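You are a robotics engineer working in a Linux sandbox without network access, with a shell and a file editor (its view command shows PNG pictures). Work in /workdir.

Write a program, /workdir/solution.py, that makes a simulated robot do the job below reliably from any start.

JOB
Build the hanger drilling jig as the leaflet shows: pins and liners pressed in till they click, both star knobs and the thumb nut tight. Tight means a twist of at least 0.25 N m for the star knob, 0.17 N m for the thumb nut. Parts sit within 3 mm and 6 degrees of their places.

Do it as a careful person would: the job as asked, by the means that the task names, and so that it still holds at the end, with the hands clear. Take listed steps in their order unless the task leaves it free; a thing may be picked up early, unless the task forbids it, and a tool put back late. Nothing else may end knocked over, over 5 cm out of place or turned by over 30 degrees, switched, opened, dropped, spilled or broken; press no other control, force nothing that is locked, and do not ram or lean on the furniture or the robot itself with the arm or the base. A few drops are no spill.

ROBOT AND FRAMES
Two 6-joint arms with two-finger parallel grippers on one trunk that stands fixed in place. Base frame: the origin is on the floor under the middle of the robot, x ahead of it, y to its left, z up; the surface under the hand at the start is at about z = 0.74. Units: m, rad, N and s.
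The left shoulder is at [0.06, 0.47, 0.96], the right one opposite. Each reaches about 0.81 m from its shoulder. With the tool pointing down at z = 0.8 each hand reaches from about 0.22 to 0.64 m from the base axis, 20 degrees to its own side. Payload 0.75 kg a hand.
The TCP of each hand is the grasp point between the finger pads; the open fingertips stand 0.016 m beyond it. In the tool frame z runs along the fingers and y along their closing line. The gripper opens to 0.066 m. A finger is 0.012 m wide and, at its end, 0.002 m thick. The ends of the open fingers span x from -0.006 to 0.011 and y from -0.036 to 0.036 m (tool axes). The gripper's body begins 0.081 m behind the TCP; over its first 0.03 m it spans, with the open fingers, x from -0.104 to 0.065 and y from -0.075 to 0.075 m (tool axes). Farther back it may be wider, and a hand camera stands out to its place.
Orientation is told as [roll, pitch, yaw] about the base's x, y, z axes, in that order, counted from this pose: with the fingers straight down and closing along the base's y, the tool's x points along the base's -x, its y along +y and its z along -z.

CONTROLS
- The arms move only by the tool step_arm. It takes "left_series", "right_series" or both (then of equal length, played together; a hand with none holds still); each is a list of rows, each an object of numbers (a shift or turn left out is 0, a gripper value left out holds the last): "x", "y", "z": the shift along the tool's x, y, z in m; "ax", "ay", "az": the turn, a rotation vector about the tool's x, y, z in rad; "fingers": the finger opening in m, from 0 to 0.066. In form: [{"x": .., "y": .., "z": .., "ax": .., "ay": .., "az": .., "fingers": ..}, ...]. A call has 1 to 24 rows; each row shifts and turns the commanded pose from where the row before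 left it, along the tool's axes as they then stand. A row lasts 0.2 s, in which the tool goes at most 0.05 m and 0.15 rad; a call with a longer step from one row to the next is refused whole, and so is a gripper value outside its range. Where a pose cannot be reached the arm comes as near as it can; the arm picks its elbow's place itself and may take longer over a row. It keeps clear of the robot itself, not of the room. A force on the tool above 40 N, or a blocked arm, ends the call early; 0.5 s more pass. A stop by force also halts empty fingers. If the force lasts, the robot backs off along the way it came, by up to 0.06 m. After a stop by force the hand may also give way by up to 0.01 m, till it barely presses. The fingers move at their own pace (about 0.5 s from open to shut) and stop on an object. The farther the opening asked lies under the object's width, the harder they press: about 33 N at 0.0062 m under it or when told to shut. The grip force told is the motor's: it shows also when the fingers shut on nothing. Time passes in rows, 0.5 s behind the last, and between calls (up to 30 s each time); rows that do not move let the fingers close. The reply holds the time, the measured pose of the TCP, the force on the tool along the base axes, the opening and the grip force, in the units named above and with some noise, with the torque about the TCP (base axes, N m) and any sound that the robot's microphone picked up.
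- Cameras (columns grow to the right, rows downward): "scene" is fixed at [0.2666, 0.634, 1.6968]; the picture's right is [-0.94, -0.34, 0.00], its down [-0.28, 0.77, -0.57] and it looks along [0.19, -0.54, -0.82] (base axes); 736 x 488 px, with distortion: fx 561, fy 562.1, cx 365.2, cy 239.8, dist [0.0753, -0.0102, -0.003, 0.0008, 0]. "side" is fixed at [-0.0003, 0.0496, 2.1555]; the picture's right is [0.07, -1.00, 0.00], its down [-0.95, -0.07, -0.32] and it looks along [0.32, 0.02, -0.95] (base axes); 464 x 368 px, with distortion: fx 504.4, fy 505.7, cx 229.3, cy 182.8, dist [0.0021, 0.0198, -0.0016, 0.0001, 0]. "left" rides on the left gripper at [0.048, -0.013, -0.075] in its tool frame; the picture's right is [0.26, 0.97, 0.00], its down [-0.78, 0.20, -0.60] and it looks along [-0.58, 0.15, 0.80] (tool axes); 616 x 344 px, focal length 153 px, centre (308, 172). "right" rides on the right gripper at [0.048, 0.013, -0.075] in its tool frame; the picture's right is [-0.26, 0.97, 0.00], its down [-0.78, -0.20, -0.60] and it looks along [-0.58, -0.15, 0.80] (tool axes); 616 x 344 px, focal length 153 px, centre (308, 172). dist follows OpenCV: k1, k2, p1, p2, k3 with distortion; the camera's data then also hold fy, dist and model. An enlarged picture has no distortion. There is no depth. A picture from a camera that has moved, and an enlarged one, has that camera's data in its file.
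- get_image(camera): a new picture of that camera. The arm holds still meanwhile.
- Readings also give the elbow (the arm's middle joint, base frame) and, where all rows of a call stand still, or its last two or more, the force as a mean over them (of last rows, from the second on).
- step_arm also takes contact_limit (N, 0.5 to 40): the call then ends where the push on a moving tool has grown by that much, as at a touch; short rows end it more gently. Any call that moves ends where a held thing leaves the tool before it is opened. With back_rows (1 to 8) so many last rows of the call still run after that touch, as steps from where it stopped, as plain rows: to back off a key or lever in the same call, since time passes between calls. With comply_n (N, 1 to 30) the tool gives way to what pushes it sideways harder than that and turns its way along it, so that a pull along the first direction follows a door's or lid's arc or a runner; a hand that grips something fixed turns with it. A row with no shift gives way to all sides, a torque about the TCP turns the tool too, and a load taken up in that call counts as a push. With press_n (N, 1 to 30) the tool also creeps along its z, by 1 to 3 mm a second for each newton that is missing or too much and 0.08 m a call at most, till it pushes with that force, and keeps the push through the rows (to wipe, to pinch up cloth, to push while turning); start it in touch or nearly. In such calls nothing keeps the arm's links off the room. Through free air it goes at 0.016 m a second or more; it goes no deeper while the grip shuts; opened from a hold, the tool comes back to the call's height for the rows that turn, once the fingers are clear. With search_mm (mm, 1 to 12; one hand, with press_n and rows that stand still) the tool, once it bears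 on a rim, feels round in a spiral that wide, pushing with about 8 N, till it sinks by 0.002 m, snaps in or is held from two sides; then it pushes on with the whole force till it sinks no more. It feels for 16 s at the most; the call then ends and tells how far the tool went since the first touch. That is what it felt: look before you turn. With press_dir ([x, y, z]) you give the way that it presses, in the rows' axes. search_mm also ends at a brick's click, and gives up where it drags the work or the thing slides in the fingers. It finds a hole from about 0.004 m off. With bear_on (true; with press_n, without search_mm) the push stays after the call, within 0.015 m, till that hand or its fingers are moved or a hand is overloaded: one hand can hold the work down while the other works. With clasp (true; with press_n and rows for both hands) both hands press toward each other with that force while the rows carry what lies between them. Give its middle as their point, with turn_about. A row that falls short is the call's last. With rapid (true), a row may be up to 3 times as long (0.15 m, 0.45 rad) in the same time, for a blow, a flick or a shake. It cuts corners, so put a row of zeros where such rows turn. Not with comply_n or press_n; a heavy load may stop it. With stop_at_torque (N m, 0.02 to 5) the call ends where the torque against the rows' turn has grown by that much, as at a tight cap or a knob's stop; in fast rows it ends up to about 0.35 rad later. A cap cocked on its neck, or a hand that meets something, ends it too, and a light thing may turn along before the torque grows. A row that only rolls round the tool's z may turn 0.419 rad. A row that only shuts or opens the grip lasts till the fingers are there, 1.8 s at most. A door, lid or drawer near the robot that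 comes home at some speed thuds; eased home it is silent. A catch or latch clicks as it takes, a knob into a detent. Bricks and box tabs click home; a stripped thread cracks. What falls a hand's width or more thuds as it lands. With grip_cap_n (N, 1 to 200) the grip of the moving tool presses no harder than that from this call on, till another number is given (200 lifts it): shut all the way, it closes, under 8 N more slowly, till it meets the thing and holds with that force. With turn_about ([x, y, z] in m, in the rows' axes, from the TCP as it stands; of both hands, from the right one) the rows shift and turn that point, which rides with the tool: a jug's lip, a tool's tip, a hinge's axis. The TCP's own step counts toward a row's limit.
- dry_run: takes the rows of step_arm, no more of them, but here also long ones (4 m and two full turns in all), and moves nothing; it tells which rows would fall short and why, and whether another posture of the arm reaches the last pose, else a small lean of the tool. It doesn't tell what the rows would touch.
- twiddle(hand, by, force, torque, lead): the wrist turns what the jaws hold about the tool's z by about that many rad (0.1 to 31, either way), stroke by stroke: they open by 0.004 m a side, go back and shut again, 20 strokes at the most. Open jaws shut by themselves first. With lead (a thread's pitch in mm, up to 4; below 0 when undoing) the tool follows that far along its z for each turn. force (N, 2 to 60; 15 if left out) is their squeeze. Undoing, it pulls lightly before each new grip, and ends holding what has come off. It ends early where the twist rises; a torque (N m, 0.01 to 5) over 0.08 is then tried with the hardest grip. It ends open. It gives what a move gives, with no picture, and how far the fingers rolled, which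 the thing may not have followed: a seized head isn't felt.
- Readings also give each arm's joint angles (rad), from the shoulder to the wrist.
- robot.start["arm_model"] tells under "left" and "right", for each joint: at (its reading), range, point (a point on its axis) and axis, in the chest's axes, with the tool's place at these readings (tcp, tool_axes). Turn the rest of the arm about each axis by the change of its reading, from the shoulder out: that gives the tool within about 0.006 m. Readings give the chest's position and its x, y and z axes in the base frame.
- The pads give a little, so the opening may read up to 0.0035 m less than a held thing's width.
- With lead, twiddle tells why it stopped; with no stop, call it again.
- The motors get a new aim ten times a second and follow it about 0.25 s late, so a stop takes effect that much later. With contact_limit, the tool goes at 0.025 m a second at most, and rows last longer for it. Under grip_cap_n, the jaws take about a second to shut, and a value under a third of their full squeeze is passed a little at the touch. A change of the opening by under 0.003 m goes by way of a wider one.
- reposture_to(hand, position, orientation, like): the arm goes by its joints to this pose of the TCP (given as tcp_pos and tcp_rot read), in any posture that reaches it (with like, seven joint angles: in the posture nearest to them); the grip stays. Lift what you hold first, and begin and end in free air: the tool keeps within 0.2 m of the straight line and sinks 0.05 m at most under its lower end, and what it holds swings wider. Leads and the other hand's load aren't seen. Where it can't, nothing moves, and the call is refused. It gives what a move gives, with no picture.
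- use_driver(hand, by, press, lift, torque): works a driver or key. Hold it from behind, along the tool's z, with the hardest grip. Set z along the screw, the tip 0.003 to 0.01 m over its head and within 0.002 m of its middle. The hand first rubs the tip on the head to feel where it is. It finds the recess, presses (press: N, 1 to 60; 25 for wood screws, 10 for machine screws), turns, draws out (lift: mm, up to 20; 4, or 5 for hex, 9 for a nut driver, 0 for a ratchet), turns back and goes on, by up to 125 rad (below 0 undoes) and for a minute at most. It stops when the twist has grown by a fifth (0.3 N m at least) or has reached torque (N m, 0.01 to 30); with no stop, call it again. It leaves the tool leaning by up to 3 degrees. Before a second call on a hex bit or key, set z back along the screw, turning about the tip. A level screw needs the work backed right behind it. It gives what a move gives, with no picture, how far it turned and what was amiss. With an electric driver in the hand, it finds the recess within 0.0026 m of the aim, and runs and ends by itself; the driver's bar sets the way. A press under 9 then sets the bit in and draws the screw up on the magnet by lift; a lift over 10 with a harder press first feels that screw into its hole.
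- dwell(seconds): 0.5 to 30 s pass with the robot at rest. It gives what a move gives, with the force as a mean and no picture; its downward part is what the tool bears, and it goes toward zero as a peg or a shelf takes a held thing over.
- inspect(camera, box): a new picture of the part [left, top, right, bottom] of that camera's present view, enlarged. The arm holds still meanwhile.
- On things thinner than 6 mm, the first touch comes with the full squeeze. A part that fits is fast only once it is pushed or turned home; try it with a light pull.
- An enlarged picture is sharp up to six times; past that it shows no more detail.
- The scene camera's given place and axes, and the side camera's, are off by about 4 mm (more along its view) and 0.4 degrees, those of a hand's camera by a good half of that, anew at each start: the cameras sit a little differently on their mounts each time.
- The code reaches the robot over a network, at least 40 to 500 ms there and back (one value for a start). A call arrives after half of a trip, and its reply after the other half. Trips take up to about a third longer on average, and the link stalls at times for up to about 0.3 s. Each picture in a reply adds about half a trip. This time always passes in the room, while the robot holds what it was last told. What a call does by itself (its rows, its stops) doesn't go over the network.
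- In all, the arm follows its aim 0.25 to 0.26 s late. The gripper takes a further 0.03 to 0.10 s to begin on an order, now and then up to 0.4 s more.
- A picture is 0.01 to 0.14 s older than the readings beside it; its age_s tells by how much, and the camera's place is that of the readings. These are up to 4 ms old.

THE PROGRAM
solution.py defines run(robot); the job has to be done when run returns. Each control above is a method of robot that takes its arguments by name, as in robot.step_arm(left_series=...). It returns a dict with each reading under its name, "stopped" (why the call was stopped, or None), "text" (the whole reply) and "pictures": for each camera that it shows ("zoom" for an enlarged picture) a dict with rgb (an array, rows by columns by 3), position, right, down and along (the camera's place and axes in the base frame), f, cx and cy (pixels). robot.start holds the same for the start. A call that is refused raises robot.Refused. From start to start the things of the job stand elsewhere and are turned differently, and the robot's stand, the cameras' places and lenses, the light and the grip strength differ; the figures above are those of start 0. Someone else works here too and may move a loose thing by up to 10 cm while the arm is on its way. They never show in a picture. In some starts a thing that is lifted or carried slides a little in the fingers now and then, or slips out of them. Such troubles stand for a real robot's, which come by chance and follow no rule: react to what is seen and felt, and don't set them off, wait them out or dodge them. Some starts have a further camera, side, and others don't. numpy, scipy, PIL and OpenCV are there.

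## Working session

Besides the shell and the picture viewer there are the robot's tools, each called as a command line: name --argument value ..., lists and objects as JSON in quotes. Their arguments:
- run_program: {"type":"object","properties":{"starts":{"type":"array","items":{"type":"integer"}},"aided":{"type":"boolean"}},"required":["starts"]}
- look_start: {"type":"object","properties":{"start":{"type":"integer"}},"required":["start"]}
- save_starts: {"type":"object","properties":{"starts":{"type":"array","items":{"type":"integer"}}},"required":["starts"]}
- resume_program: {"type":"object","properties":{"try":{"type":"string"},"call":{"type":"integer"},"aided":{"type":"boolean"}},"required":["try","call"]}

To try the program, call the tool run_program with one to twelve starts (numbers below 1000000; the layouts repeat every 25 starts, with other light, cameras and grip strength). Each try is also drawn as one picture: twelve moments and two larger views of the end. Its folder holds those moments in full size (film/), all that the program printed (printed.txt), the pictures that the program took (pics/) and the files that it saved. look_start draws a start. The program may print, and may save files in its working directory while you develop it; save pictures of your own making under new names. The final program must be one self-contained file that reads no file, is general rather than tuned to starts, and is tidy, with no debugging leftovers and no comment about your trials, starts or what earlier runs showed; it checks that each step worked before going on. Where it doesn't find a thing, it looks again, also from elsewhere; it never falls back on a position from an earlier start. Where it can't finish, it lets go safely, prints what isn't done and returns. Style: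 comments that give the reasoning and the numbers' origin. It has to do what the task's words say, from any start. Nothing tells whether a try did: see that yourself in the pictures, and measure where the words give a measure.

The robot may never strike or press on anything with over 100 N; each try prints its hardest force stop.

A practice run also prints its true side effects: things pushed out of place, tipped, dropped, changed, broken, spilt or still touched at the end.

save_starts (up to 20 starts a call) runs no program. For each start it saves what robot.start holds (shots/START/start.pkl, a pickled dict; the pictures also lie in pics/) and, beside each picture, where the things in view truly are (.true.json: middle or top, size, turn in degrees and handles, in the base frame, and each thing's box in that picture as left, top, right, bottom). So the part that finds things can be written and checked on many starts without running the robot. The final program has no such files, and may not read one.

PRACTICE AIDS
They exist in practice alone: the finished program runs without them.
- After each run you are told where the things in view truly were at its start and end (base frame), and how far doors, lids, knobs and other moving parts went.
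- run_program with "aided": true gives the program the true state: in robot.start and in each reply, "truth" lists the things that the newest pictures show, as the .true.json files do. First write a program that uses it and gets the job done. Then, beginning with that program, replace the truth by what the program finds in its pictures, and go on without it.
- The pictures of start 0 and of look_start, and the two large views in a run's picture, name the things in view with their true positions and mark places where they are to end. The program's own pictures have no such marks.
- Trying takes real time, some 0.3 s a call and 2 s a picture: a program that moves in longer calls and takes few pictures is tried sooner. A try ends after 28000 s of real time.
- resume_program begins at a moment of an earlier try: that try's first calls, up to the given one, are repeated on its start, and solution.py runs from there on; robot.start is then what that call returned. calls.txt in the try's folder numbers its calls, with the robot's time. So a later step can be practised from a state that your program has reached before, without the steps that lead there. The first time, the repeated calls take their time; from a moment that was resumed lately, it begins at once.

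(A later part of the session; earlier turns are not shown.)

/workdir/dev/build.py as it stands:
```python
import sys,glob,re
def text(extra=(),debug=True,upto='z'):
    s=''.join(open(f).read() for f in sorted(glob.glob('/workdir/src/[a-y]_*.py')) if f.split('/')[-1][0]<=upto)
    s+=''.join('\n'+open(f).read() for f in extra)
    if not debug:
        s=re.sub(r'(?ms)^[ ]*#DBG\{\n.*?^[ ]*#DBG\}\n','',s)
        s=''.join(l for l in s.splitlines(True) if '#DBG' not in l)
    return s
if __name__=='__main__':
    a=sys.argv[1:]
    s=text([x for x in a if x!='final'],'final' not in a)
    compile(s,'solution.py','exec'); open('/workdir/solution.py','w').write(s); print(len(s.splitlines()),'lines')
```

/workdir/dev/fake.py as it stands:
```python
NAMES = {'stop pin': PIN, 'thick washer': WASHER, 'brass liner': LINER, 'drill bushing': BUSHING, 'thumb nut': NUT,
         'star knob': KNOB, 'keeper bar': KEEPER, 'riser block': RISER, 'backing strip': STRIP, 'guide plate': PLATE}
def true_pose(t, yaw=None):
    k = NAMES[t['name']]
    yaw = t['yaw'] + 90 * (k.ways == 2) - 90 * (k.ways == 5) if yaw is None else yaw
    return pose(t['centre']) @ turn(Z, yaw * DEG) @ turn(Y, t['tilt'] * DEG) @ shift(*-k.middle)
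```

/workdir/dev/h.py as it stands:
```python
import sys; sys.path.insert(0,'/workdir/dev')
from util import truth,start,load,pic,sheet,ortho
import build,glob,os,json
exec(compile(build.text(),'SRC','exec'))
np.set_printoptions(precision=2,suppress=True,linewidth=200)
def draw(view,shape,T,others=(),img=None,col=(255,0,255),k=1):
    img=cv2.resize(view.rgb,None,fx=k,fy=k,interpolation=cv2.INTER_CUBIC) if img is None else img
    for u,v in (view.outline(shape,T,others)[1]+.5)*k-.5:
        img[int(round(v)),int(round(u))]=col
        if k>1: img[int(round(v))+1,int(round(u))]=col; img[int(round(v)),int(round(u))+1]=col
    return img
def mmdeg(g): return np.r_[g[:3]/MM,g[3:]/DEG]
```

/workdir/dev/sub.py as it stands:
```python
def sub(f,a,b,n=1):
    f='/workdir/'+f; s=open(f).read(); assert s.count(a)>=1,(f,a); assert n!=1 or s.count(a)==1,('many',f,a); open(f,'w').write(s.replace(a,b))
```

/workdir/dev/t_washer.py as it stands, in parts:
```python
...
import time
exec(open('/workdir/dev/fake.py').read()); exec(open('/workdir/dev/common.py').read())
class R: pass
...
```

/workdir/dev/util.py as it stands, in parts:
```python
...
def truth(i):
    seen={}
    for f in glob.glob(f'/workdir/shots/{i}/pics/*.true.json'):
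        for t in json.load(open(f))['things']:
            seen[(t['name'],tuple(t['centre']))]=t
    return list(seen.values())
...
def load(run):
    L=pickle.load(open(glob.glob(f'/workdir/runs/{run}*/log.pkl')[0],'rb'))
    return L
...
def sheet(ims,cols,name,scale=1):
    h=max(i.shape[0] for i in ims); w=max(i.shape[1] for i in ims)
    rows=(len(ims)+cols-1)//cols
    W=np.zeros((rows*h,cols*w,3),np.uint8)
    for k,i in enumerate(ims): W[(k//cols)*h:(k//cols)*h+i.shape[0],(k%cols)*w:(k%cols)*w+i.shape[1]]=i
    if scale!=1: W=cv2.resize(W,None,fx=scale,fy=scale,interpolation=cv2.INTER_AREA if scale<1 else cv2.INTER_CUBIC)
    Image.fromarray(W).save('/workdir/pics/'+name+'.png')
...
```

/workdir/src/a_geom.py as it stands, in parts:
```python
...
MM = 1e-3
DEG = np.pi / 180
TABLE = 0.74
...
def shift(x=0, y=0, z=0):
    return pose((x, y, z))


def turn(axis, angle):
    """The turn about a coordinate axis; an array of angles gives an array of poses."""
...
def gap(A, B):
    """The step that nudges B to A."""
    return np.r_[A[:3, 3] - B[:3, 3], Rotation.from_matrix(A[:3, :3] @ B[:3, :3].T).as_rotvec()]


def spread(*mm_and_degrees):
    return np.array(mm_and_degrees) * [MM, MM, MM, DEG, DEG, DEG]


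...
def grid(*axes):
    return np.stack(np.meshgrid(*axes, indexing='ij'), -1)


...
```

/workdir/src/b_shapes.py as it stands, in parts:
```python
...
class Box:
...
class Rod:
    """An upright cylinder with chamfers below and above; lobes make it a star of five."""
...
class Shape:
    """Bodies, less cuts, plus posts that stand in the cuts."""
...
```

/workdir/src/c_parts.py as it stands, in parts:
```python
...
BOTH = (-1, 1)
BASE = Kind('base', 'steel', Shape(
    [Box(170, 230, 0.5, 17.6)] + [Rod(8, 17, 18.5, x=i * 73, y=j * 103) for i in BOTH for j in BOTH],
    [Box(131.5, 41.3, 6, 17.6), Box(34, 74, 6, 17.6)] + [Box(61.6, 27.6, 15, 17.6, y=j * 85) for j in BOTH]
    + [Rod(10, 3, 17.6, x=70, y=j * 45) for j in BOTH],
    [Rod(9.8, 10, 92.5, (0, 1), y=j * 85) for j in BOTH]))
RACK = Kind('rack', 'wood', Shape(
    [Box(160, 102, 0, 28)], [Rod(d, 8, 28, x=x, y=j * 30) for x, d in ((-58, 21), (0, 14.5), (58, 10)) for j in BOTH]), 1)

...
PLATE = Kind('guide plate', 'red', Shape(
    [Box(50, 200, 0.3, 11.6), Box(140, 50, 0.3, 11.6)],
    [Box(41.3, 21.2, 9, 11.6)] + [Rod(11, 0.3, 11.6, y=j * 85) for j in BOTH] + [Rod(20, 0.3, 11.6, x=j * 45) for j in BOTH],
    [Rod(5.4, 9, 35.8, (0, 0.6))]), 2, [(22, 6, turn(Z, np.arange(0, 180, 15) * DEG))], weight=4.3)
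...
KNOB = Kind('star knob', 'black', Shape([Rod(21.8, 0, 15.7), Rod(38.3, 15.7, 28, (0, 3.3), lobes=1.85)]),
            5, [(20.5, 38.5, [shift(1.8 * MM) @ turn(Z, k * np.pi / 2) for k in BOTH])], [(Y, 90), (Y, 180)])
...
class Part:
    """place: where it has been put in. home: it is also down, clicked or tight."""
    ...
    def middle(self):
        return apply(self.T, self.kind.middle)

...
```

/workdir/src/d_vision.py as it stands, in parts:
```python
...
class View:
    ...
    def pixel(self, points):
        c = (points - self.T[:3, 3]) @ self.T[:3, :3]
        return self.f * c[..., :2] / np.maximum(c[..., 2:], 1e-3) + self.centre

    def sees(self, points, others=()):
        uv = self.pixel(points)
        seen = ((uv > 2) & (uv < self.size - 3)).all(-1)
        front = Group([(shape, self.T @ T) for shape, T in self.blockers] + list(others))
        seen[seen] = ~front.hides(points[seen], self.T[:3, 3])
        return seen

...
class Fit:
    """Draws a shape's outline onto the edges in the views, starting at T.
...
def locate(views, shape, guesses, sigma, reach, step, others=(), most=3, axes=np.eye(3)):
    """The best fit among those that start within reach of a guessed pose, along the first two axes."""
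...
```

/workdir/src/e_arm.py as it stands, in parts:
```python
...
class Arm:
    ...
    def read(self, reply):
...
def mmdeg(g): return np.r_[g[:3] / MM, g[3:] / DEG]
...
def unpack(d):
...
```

```bash
cd /workdir; cat > dev/data.py <<'E'
from h import *
exec(open('/workdir/dev/fake.py').read())
def data(k):
    L=pickle.load(open(sorted(glob.glob('/workdir/runs/03[234]_start%d/log.pkl'%(100+k)))[-1],'rb'))
    S=[e for e in L if e['tag']=='survey']
    tr=[e for e in L if e['tag']=='truth'][0]
    things={(t['name'],tuple(t['centre'])):t for t in tr['things']+tr['start']+truth(k)}
    off=sum(e['errors'][6:9] for e in S)/2*[1,1,0]
    return dict(views=[unpack(d) for e in S for d in e['views']],cal=[unpack(d) for e in S for d in e['cal']],base=S[0]['base'],
      things=[t for t in things.values() if t['name'] in NAMES],other=[t for t in things.values() if t['name'] not in NAMES],off=off,errors=[e['errors'] for e in S],scene=unpack(L[[e['tag'] for e in L].index('base')]['view']))
def crop(v,p,r=0.035,size=110):
    uv=v.pixel(p); s=r*v.f/norm(p-v.T[:3,3])*1.2
    M=np.array([[2*s/size,0,uv[0]-s],[0,2*s/size,uv[1]-s]])
    return cv2.warpAffine(v.rgb,M,(size,size),flags=cv2.INTER_CUBIC|cv2.WARP_INVERSE_MAP)
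E
cat > dev/t_hard.py <<'E'
from data import *
rows=[]
for k in range(20):
    d=data(k)
    print(k,len(d['things']),{t['name'] for t in d['other']})
    for t in d['things']:
        kind=NAMES[t['name']]
        if abs(t['tilt'])>3 or abs(t['centre'][2]-TABLE-kind.middle[2])>0.002:
            p=np.array(t['centre'])+d['off']
            vs=[v for v in d['views']+d['cal'] if v.sees(p[None])[0]]
            print('   ',t['name'],t['centre'],t['tilt'],len([v for v in d['views'] if v.sees(p[None])[0]]),len(vs))
            ims=[crop(v,p) for v in vs[:10]]
            rows+=ims+[np.zeros_like(ims[0])]*(10-len(ims))
sheet(rows,10,'hard')
E
cd dev; python3 t_hard.py
```

```text
0 16 set()
    drill bushing [0.685, -0.151, 0.756] 105 3 4
1 16 set()
    brass liner [0.634, 0.064, 0.752] 90 4 16
    stop pin [0.505, 0.017, 0.748] 90 4 14
2 16 set()
3 16 set()
    drill bushing [0.586, 0.016, 0.764] 0 4 20
    stop pin [0.441, 0.077, 0.772] 0 4 12
4 16 set()
    stop pin [0.496, -0.082, 0.748] 90 4 15
5 16 set()
    stop pin [0.518, -0.292, 0.772] 0 5 8
6 16 set()
    drill bushing [0.563, -0.17, 0.756] 105 6 18
    stop pin [0.555, -0.024, 0.766] 0 6 22
    stop pin [0.384, -0.196, 0.748] 90 4 7
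7 16 set()
    brass liner [0.331, 0.114, 0.762] 0 3 6
    brass liner [0.569, -0.279, 0.752] 76 7 9
8 16 set()
    stop pin [0.491, 0.011, 0.766] 0 4 20
9 16 set()
    stop pin [0.34, 0.083, 0.772] 0 3 6
10 16 set()
11 16 set()
    stop pin [0.374, -0.221, 0.748] 90 4 4
12 16 set()
    stop pin [0.576, -0.154, 0.759] 32 6 19
13 16 set()
    stop pin [0.534, -0.183, 0.748] 90 5 18
    stop pin [0.486, -0.031, 0.766] 0 4 20
14 16 set()
15 16 set()
    brass liner [0.341, 0.078, 0.762] 0 3 6
16 16 set()
    drill bushing [0.473, -0.189, 0.763] 0 5 9
17 16 set()
18 16 set()
19 16 set()
```

View /workdir/pics/hard.png

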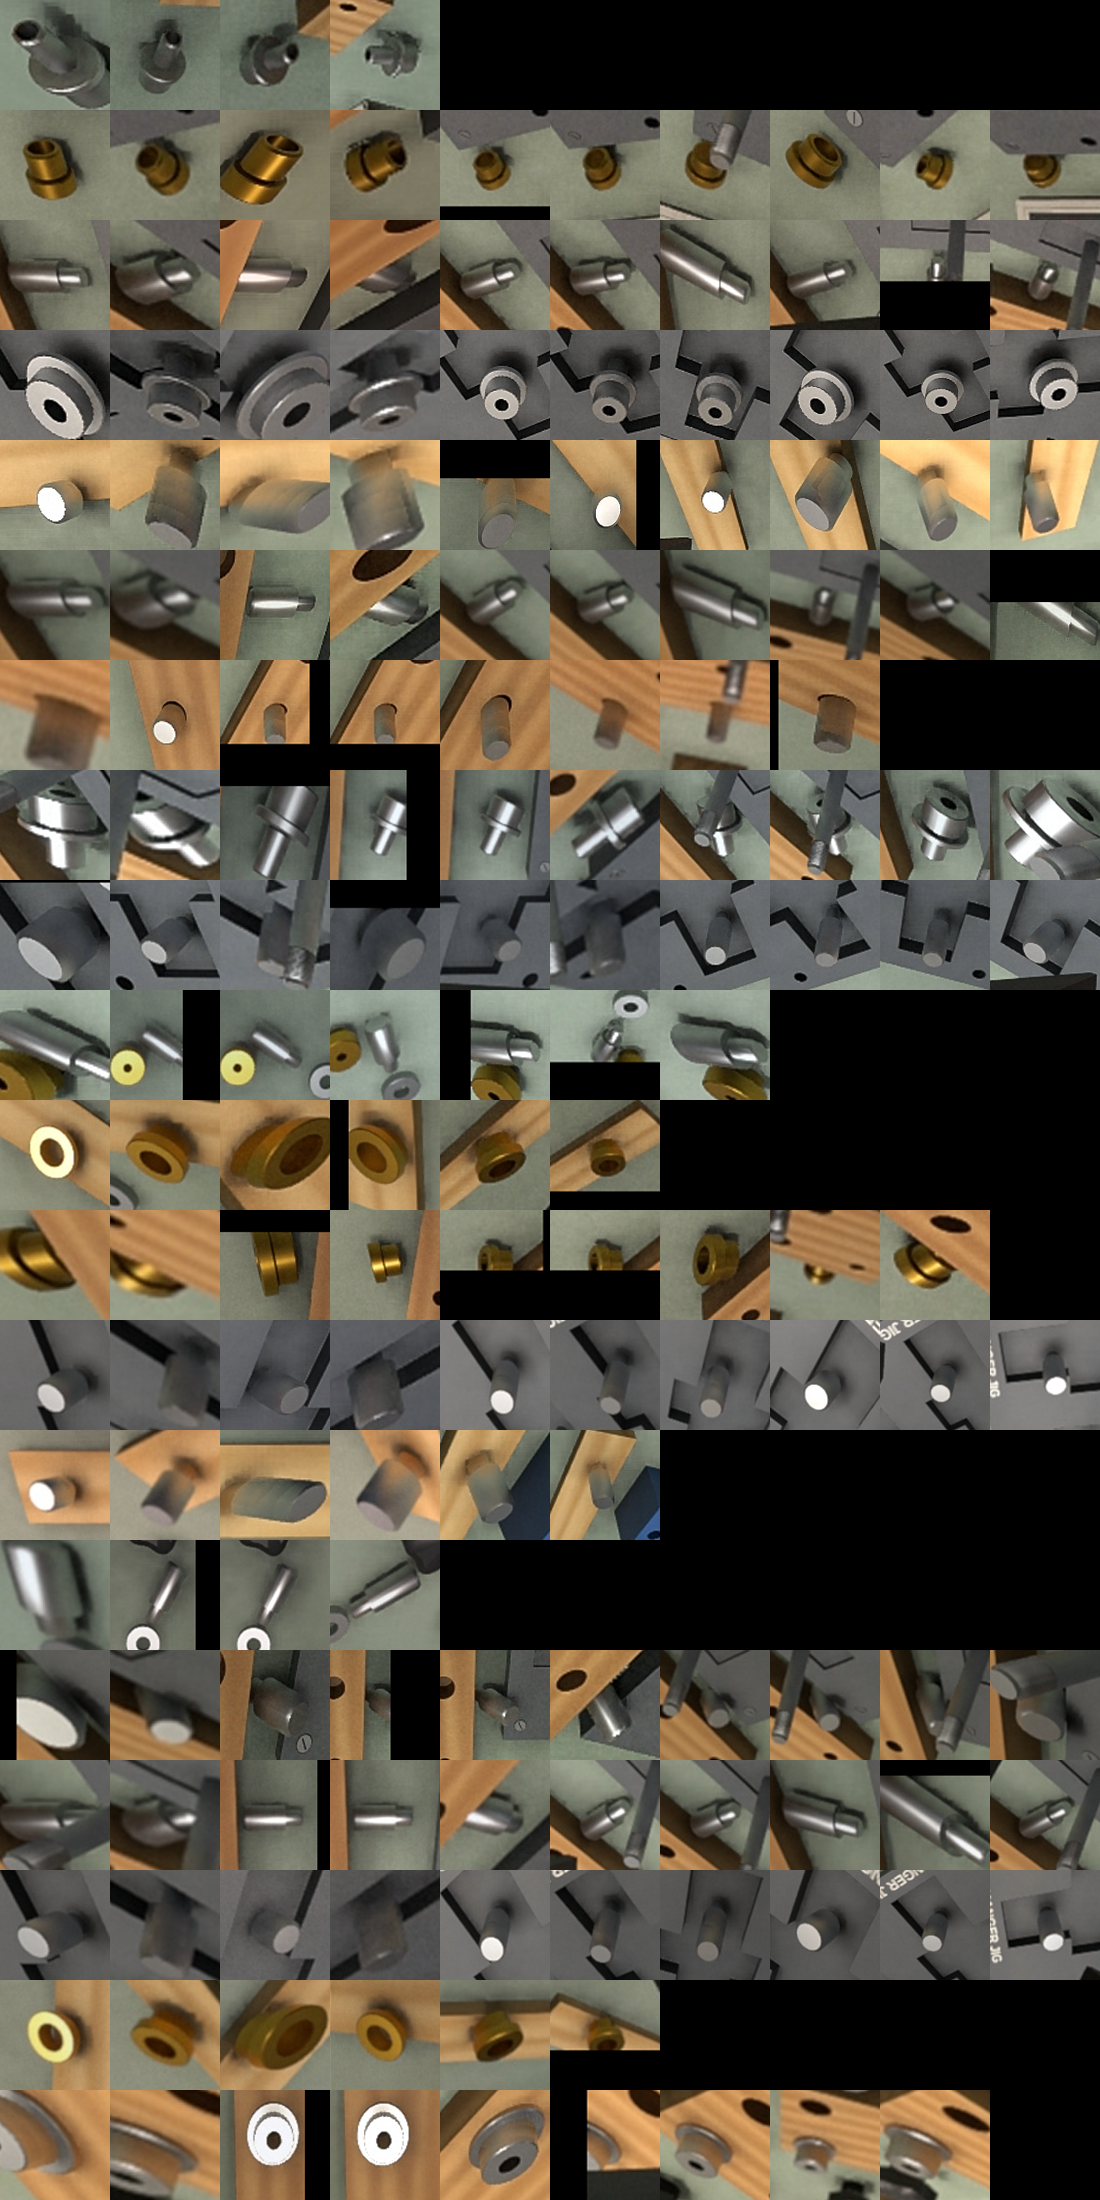

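```bash
cd /workdir; cat > dev/t_col.py <<'E'
from data import *
from PIL import Image
def tones(v):
    l=np.log(cv2.GaussianBlur(v.rgb.astype(np.float32),(0,0),1.0)+6)
    return np.dstack([l[...,0]-l[...,1],l[...,2]-l[...,1],l[...,1]])
out={}
for k in range(20):
    d=data(k); tabs=[]
    parts=[Part(NAMES[t['name']],shift(*d['off'])@true_pose(t)) for t in d['things'] if abs(t['tilt'])<3]+[Part(BASE,d['base'])]
    for a in (0,1):
        vs=d['views'][10*a:10*a+10]; ts=[tones(v) for v in vs]
        P=grid(np.arange(.3,.45,.004),np.arange(-.3,.4,.004),[TABLE]).reshape(-1,3)
        S=np.vstack([t[tuple(v.pixel(P[v.sees(P)]).astype(int).T[::-1])] for v,t in zip(vs,ts)])
        tab=np.median(S,0); tabs.append(tab)
        out.setdefault('table',[]).append((S-tab)[::40])
        for p in parts:
            sk=p.skin; top=sk[sk[:,2]>sk[:,2].max()-.0005] if p.kind not in (PLATE,BASE) else sk[np.abs(sk[:,2]-TABLE-(.0115 if p.kind is PLATE else .0175))<.0009]
            c=top[:,:2].mean(0); 
            if p.kind not in (PLATE,BASE): top[:,:2]=c+(top[:,:2]-c)*.8
            top=top[np.random.permutation(len(top))[:8]]
            for v,t in zip(vs,ts):
                s=v.sees(top)
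                if s.sum()>4: out.setdefault(p.kind.name,[]).append(np.median(t[tuple(v.pixel(top[s]).astype(int).T[::-1])],0)[None]-tab)
    print(k,*tabs)
W=900; im=np.full((W,2*W,3),255,np.uint8)
cols={'table':(0,160,0),'base':(0,200,200),'stop pin':(128,128,128),'washer':(128,128,128),'bushing':(128,128,128),'star knob':(0,0,0),'liner':(150,90,0),'thumb nut':(150,90,0),'keeper bar':(230,220,0),'backing strip':(255,0,255),'riser':(0,0,255),'guide plate':(255,0,0)}
for n,v in out.items():
    v=np.vstack(v); print(n,np.percentile(v,[5,50,95],axis=0).T.round(2).tolist())
    for a,b,l in v:
        cv2.circle(im,(int(300+a*300),int(300-b*300)),1,cols[n],-1)
        cv2.circle(im,(int(W+450+l*200),int(300-b*300)),1,cols[n],-1)
for g in np.arange(-3,3,.25):
    im[:,np.clip(int(300+g*300),0,W-1)][::4]=0; im[np.clip(int(300-g*300),0,W-1)][::4]=0
Image.fromarray(im).save('/workdir/pics/col.png')
E
cd dev; python3 t_col.py
```

```text
0 [-0.07 -0.11  5.01] [-0.07 -0.11  4.82]
1 [-0.01 -0.15  4.91] [ 0.04 -0.17  4.76]
2 [-0.06 -0.13  4.93] [-0.06 -0.14  5.05]
3 [-0.04 -0.14  4.99] [-0.03 -0.13  5.23]
4 [-0.05 -0.14  4.79] [-0.06 -0.16  4.92]
5 [ 0.   -0.15  4.84] [-0.03 -0.15  4.84]
6 [-0.07 -0.09  4.97] [-0.08 -0.08  4.97]
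7 [-0.04 -0.14  4.83] [-0.02 -0.14  4.87]
8 [-0.05 -0.12  5.  ] [-0.05 -0.08  4.98]
9 [ 0.03 -0.14  4.92] [-0.06 -0.13  5.02]
10 [-0.04 -0.15  5.02] [-0.07 -0.13  5.03]
11 [-0.07 -0.11  4.92] [-0.02 -0.12  4.91]
12 [-0.05 -0.17  4.73] [-0.08 -0.16  4.88]
13 [-0.04 -0.13  4.86] [-0.03 -0.13  4.93]
14 [-0.05 -0.15  4.91] [-0.06 -0.14  4.96]
15 [-0.02 -0.14  4.81] [-0.02 -0.12  4.92]
16 [-0.03 -0.18  4.97] [-0.04 -0.15  5.05]
17 [-0.   -0.15  4.88] [-0.04 -0.13  4.97]
18 [-0.04 -0.14  4.98] [ 0.01 -0.14  5.  ]
19 [-0.07 -0.1   4.92] [-0.04 -0.13  5.02]
table [[-0.02, -0.0, 0.25], [-0.25, 0.0, 0.12], [-0.98, 0.0, 0.21]]
backing strip [[0.23, 0.26, 0.28], [-0.31, -0.26, -0.23], [0.03, 0.17, 0.28]]
guide plate [[0.79, 0.96, 1.12], [-0.05, -0.01, 0.02], [-1.01, -0.79, -0.56]]
riser [[-0.4, -0.23, -0.09], [0.34, 0.47, 0.54], [-0.68, -0.31, -0.1]]
washer [[0.03, 0.06, 0.07], [0.04, 0.09, 0.12], [-0.52, 0.04, 0.56]]
keeper bar [[0.21, 0.29, 0.32], [-1.29, -0.81, -0.44], [0.07, 0.22, 0.33]]
stop pin [[0.02, 0.07, 0.1], [0.0, 0.08, 0.12], [-0.57, -0.04, 0.55]]
liner [[0.1, 0.31, 0.36], [-1.06, -0.86, -0.24], [-1.07, -0.44, 0.26]]
star knob [[0.07, 0.08, 0.09], [0.08, 0.1, 0.11], [-1.02, -0.8, -0.56]]
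thumb nut [[0.08, 0.31, 0.35], [-0.98, -0.87, -0.3], [-0.82, -0.09, 0.46]]
base [[0.04, 0.05, 0.06], [0.11, 0.12, 0.13], [-0.43, -0.32, -0.13]]
bushing [[0.02, 0.07, 0.09], [0.04, 0.09, 0.14], [-0.53, -0.04, 0.64]]
```

View /workdir/pics/col.png

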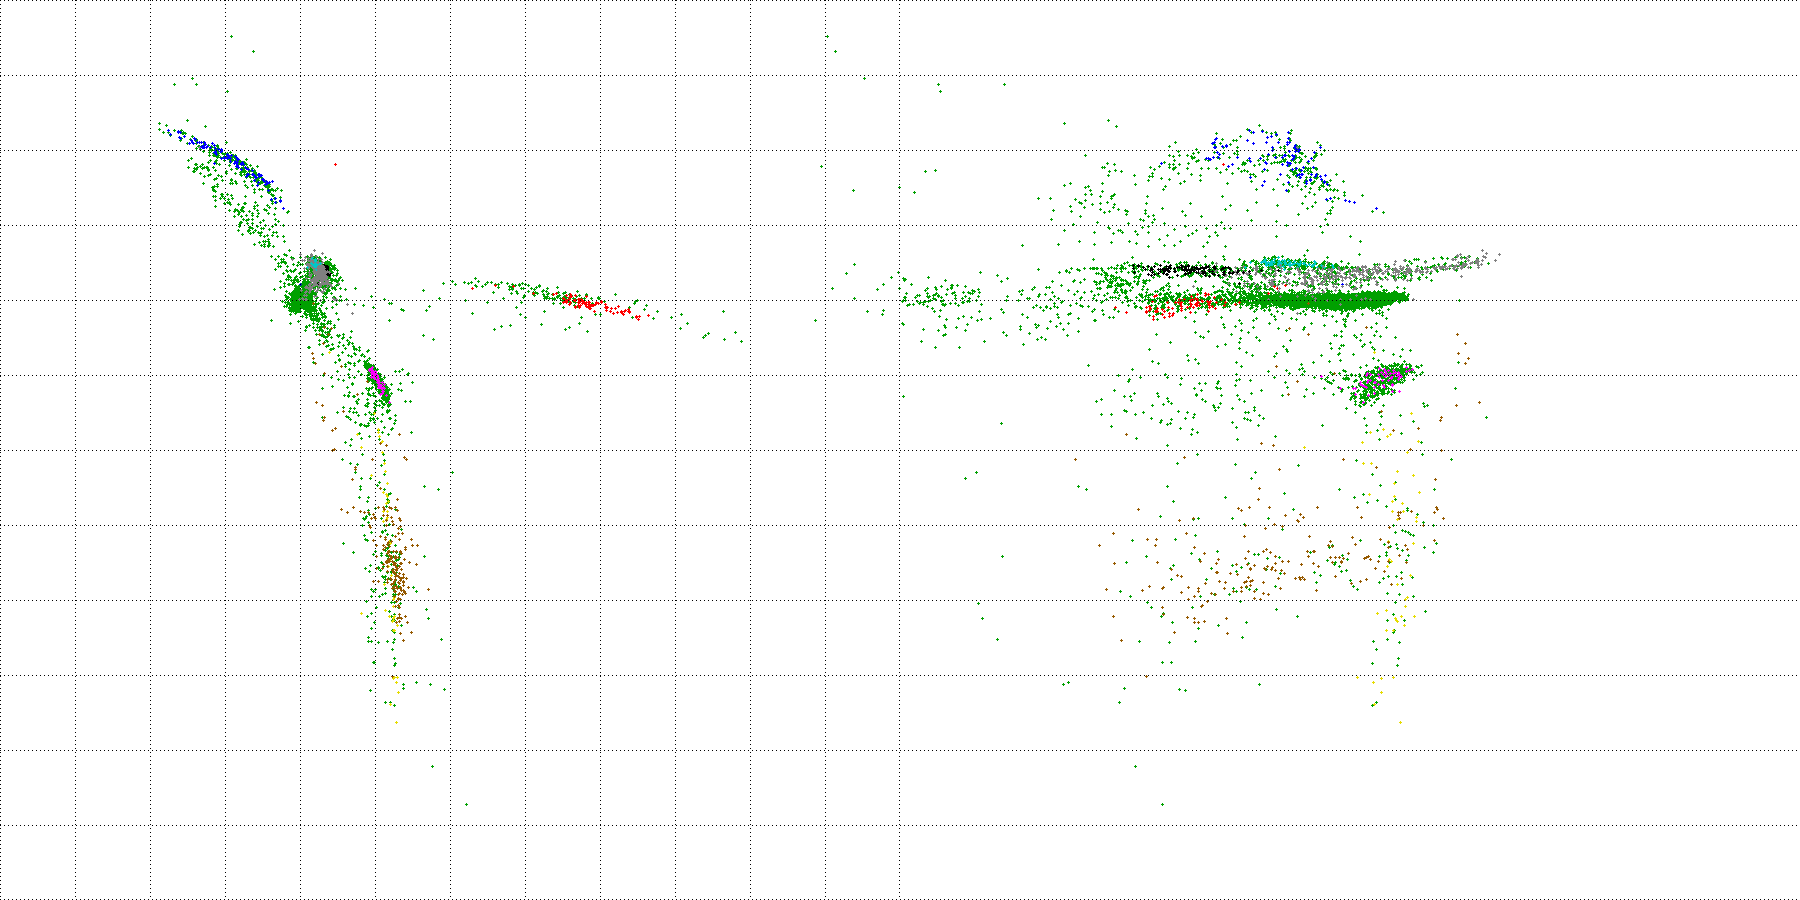

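```bash
cd /workdir; cat > dev/t_sc.py <<'E'
from data import *
import time
res={}
for k in range(0,20,2):
    d=data(k); V=d['views']
    parts=[Part(NAMES[t['name']],shift(*d['off'])@true_pose(t)) for t in d['things'] if abs(t['tilt'])<3]
    base=Part(BASE,d['base'])
    t0=time.time()
    r=locate(V,RACK.shape,[shift(y=-.23)@d['base']@turn(Z,a*DEG) for a in (0,180)],spread(10,10,5,.3,.3,5),.03,.003)
    print(k,'rack',mmdeg(gap(r.T,d['base'])),round(r.score,2),round(time.time()-t0,1))
    for p in parts:
        oth=[(o.kind.shape,o.T) for o in parts+[base] if o is not p and norm(o.middle-p.middle)<.2]
        vs=[v for v in V if v.sees(p.middle[None])[0]]
        g=[p.T@turn(Z,a*DEG) for a in (range(0,72,12) if p.kind is KNOB else [0])]
        f=locate(vs,p.kind.shape,g,spread(5,5,1,.3,.3,5),.01,.002,oth)
        per=[Fit([v],p.kind.shape,f.T,spread(1.5,1.5,.3,.1,.1,1),oth,(4,)) for v in vs]
        per=[q for q in per if q.count]
        res.setdefault(p.kind.name,[]).append((f.score,np.average([q.score for q in per],weights=[q.count for q in per]),len(vs),max(norm(gap(q.T,f.T)[:3]) for q in per)/MM,norm(gap(f.T,p.T)[:2])/MM,gap(f.T,p.T)[2]/MM))
for n,v in res.items(): print(n,np.percentile(v,[0,50,100],axis=0).T.round(2).tolist())
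E
cd dev; time python3 t_sc.py
```

```text
0 rack [  -5.39 -225.98   -3.08   -0.06   -1.08   -2.53] 0.53 0.9
2 rack [   9.01 -231.59   -2.39    0.25   -2.03   -0.23] 0.55 1.1
4 rack [   9.1  -231.06   -2.64    0.7    -1.06   -0.06] 0.6 1.6
6 rack [  14.49 -222.83   -3.41    0.29   -1.75   -3.99] 0.56 1.4
8 rack [   9.41 -229.46   -2.74    1.72   -1.07    0.21] 0.57 0.8
10 rack [   9.05 -230.93   -2.02    0.89   -1.38    0.01] 0.54 0.8
12 rack [  25.76 -205.87   -1.68    0.08    0.      0.34] 0.28 1.1
14 rack [   8.19 -230.9    -2.82    0.84   -1.07    0.14] 0.56 0.9
16 rack [   8.5  -230.9    -1.79    0.32   -2.14   -0.19] 0.54 1.3
18 rack [  10.86 -231.21   -1.55    0.72   -2.26   -0.29] 0.6 0.8
backing strip [[0.8, 0.88, 0.93], [0.89, 0.94, 0.97], [3.0, 3.0, 4.0], [0.3, 0.89, 2.35], [0.36, 2.06, 7.31], [-1.18, -0.41, 0.55]]
guide plate [[0.71, 0.79, 0.9], [0.76, 0.82, 0.91], [4.0, 5.0, 6.0], [0.39, 1.08, 6.53], [0.62, 2.15, 7.06], [-1.7, -0.34, 0.55]]
riser [[0.69, 0.84, 0.92], [0.76, 0.87, 0.95], [2.0, 3.0, 5.0], [0.18, 0.53, 1.64], [0.66, 1.97, 7.36], [-0.67, 0.13, 1.32]]
washer [[0.66, 0.79, 0.86], [0.81, 0.83, 0.87], [2.0, 4.0, 7.0], [0.11, 0.77, 2.91], [1.36, 2.16, 8.77], [-1.4, -0.24, 1.68]]
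bushing [[0.62, 0.71, 0.77], [0.65, 0.73, 0.8], [2.0, 4.0, 6.0], [0.11, 0.87, 2.39], [0.73, 2.57, 8.13], [-0.28, 0.78, 1.73]]
keeper bar [[0.71, 0.79, 0.86], [0.76, 0.83, 0.88], [1.0, 2.5, 4.0], [0.01, 0.43, 2.37], [0.68, 2.45, 7.12], [-1.96, -0.5, 0.5]]
stop pin [[0.59, 0.67, 0.75], [0.62, 0.7, 0.75], [1.0, 4.0, 6.0], [0.01, 0.94, 2.66], [0.86, 2.77, 7.43], [-1.38, -0.49, 0.4]]
star knob [[0.7, 0.74, 0.82], [0.74, 0.77, 0.84], [2.0, 4.0, 7.0], [0.06, 0.55, 2.64], [1.07, 3.17, 9.12], [-1.01, 0.8, 2.08]]
liner [[0.66, 0.75, 0.85], [0.72, 0.78, 0.85], [2.0, 4.0, 6.0], [0.06, 0.78, 2.46], [0.8, 2.58, 8.62], [-1.41, -0.58, 0.84]]
thumb nut [[0.65, 0.72, 0.85], [0.72, 0.77, 0.86], [3.0, 4.0, 4.0], [0.39, 0.78, 3.51], [0.61, 2.46, 7.38], [-1.7, -0.12, 1.11]]
real	0m52.060s
user	0m51.703s
sys	0m0.507s
```

```bash
cd /workdir; cat > dev/t_rack.py <<'E'
from data import *
D=[data(k) for k in (2,4,10)]
for d in D:
    d['T']=shift(.009,-.231)@d['base']
    d['V']=[v for v in d['views'] if v.sees(d['T'][None,:3,3])[0]]
def shape(p):
    L,W,H,x0,x1,x2,y,d0,d1,d2,fl=p
    return Shape([Box(L,W,0.4,H)],[Rod(d,fl,H,x=x,y=j*y) for x,d in ((x0,d0),(x1,d1),(x2,d2)) for j in BOTH])
def score(p,keep=False):
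    s=shape(p); r=[]
    for d in D:
        f=Fit(d['V'],s,d['T'],spread(5,5,.3,.05,.05,3),reaches=(6,4) if keep else (4,)); r.append(f.score)
        if keep: d['T']=f.T.copy(); d['T'][2,3]=TABLE
    return np.mean(r)
p=np.array([160,102,24,-58,0,58,30,21,14.5,10,4.])
for step in (2,1,.5):
    best=score(p,True)
    for i in range(len(p)):
        for s in (1,-1):
            while True:
                q=p.copy(); q[i]+=s*step; sc=score(q)
                if sc>best+1e-4: p,best=q,sc
                else: break
    print(p,best)
d=D[0]
ims=[draw(v,shape(p),d['T']) for v in d['V'][-4:]]
sheet(ims,2,'rack')
E
cd dev; time python3 t_rack.py
```

```text
[164.  104.   24.  -60.    0.   60.   30.   21.   14.5  10.    4. ] 0.7869721468603603
[165.  105.   23.  -60.    0.   60.   31.   21.   14.5  10.    3. ] 0.8738510790802946
[165.  105.   23.  -60.    0.   60.   31.   21.   14.5  10.    3. ] 0.8749238187873923
real	0m9.975s
user	0m9.751s
sys	0m0.416s
```

```bash
cd /workdir; python3 - <<'E'
import sys; sys.path.insert(0,'dev')
from sub import sub
sub('src/c_parts.py',"[Box(160, 102, 0, 28)], [Rod(d, 8, 28, x=x, y=j * 30) for x, d in ((-58, 21), (0, 14.5), (58, 10)) for j in BOTH]), 1)","[Box(165, 105, 0.4, 23.3)], [Rod(d, 3, 23.3, x=x, y=j * 31) for x, d in ((-60, 21), (0, 14.5), (60, 10)) for j in BOTH]), 1)")
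E
cat > dev/t_scn.py <<'E'
from data import *
sheet([data(k)['scene'].rgb[30:400,100:700] for k in (0,3,7,12,15,17)],2,'scn')
E
cd dev; python3 t_scn.py
```

```text
(no output)
```

View /workdir/pics/scn.png

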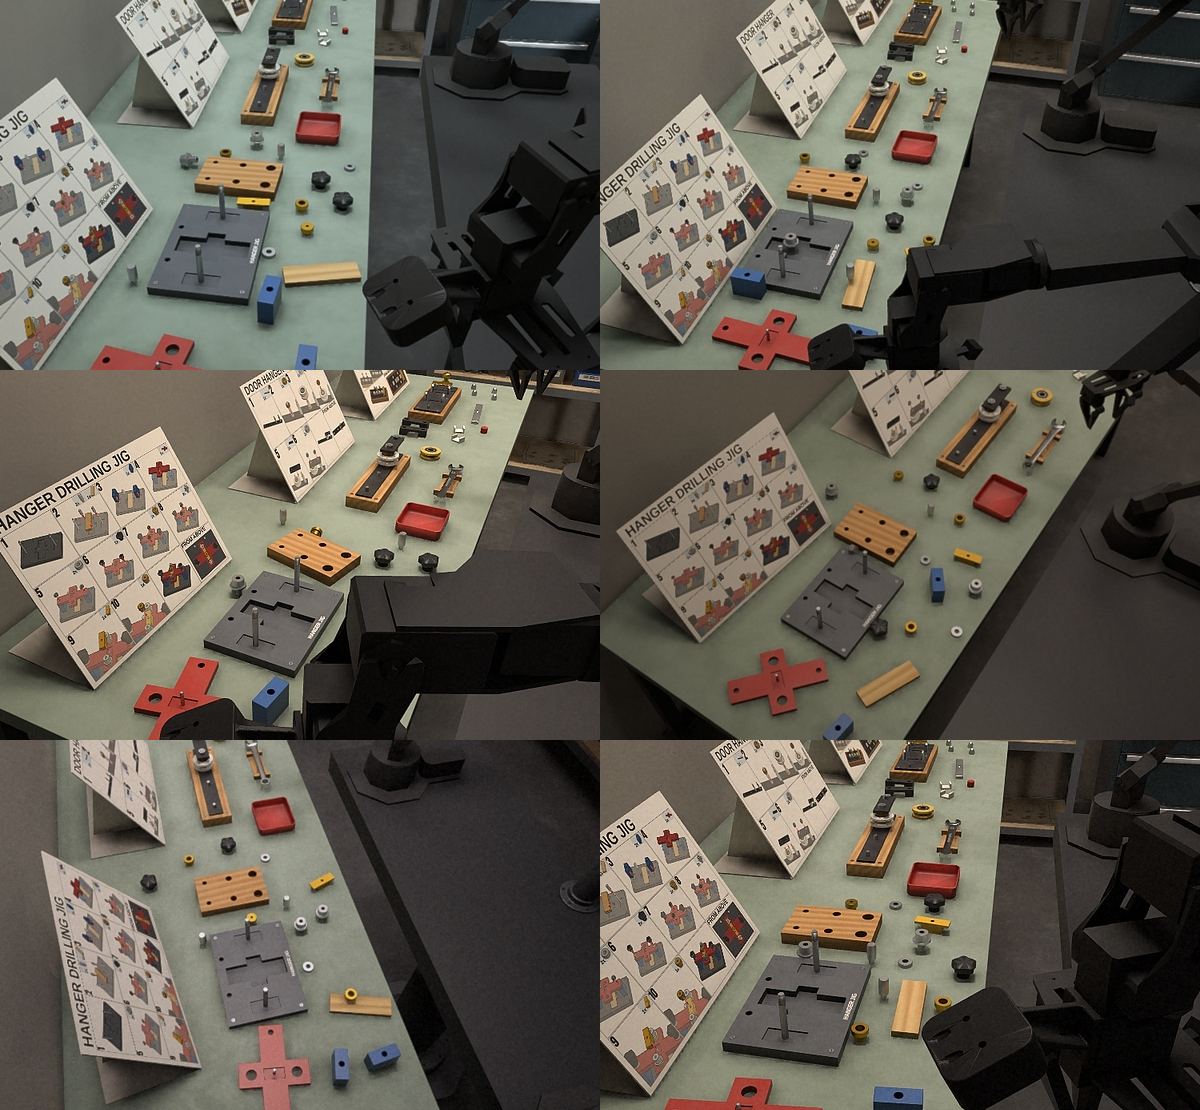

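```bash
cd /workdir/dev; cat > t_leaf.py <<'E'
from data import *
def ray(v,u): return v.T[:3,:3]@np.r_[(np.array(u)-v.centre)/v.f,1]
def gnd(v,u): d=ray(v,u); return v.T[:3,3]+d*(TABLE-v.T[2,3])/d[2]
for k,(ox,oy),bl,br,tr in ((7,(0,370),(97,690),(232,560),(161,427)),(12,(600,370),(696,641),(833,520),(761,413)),(15,(0,740),(200,1069),(170,927),(41,852))):
    v=data(k)['scene']; f=lambda p:(p[0]-ox+100,p[1]-oy+30)
    a,b=gnd(v,f(bl)),gnd(v,f(br)); n=(a-b)/norm(a-b); d=ray(v,f(tr)); t=v.T[:3,3]+d*((b-v.T[:3,3])@n)/(d@n)
    print(a,b,t,np.degrees(np.arctan2(t[2]-TABLE,norm((t-b)[:2]))))
E
python3 t_leaf.py
```

```text
[0.7  0.3  0.74] [ 0.69 -0.12  0.74] [ 0.84 -0.12  1.  ] 60.32528240551255
[0.73 0.22 0.74] [ 0.67 -0.21  0.74] [ 0.88 -0.24  0.96] 46.18047560202683
[0.67 0.16 0.74] [ 0.68 -0.19  0.74] [ 0.85 -0.18  1.05] 61.281351184062
```

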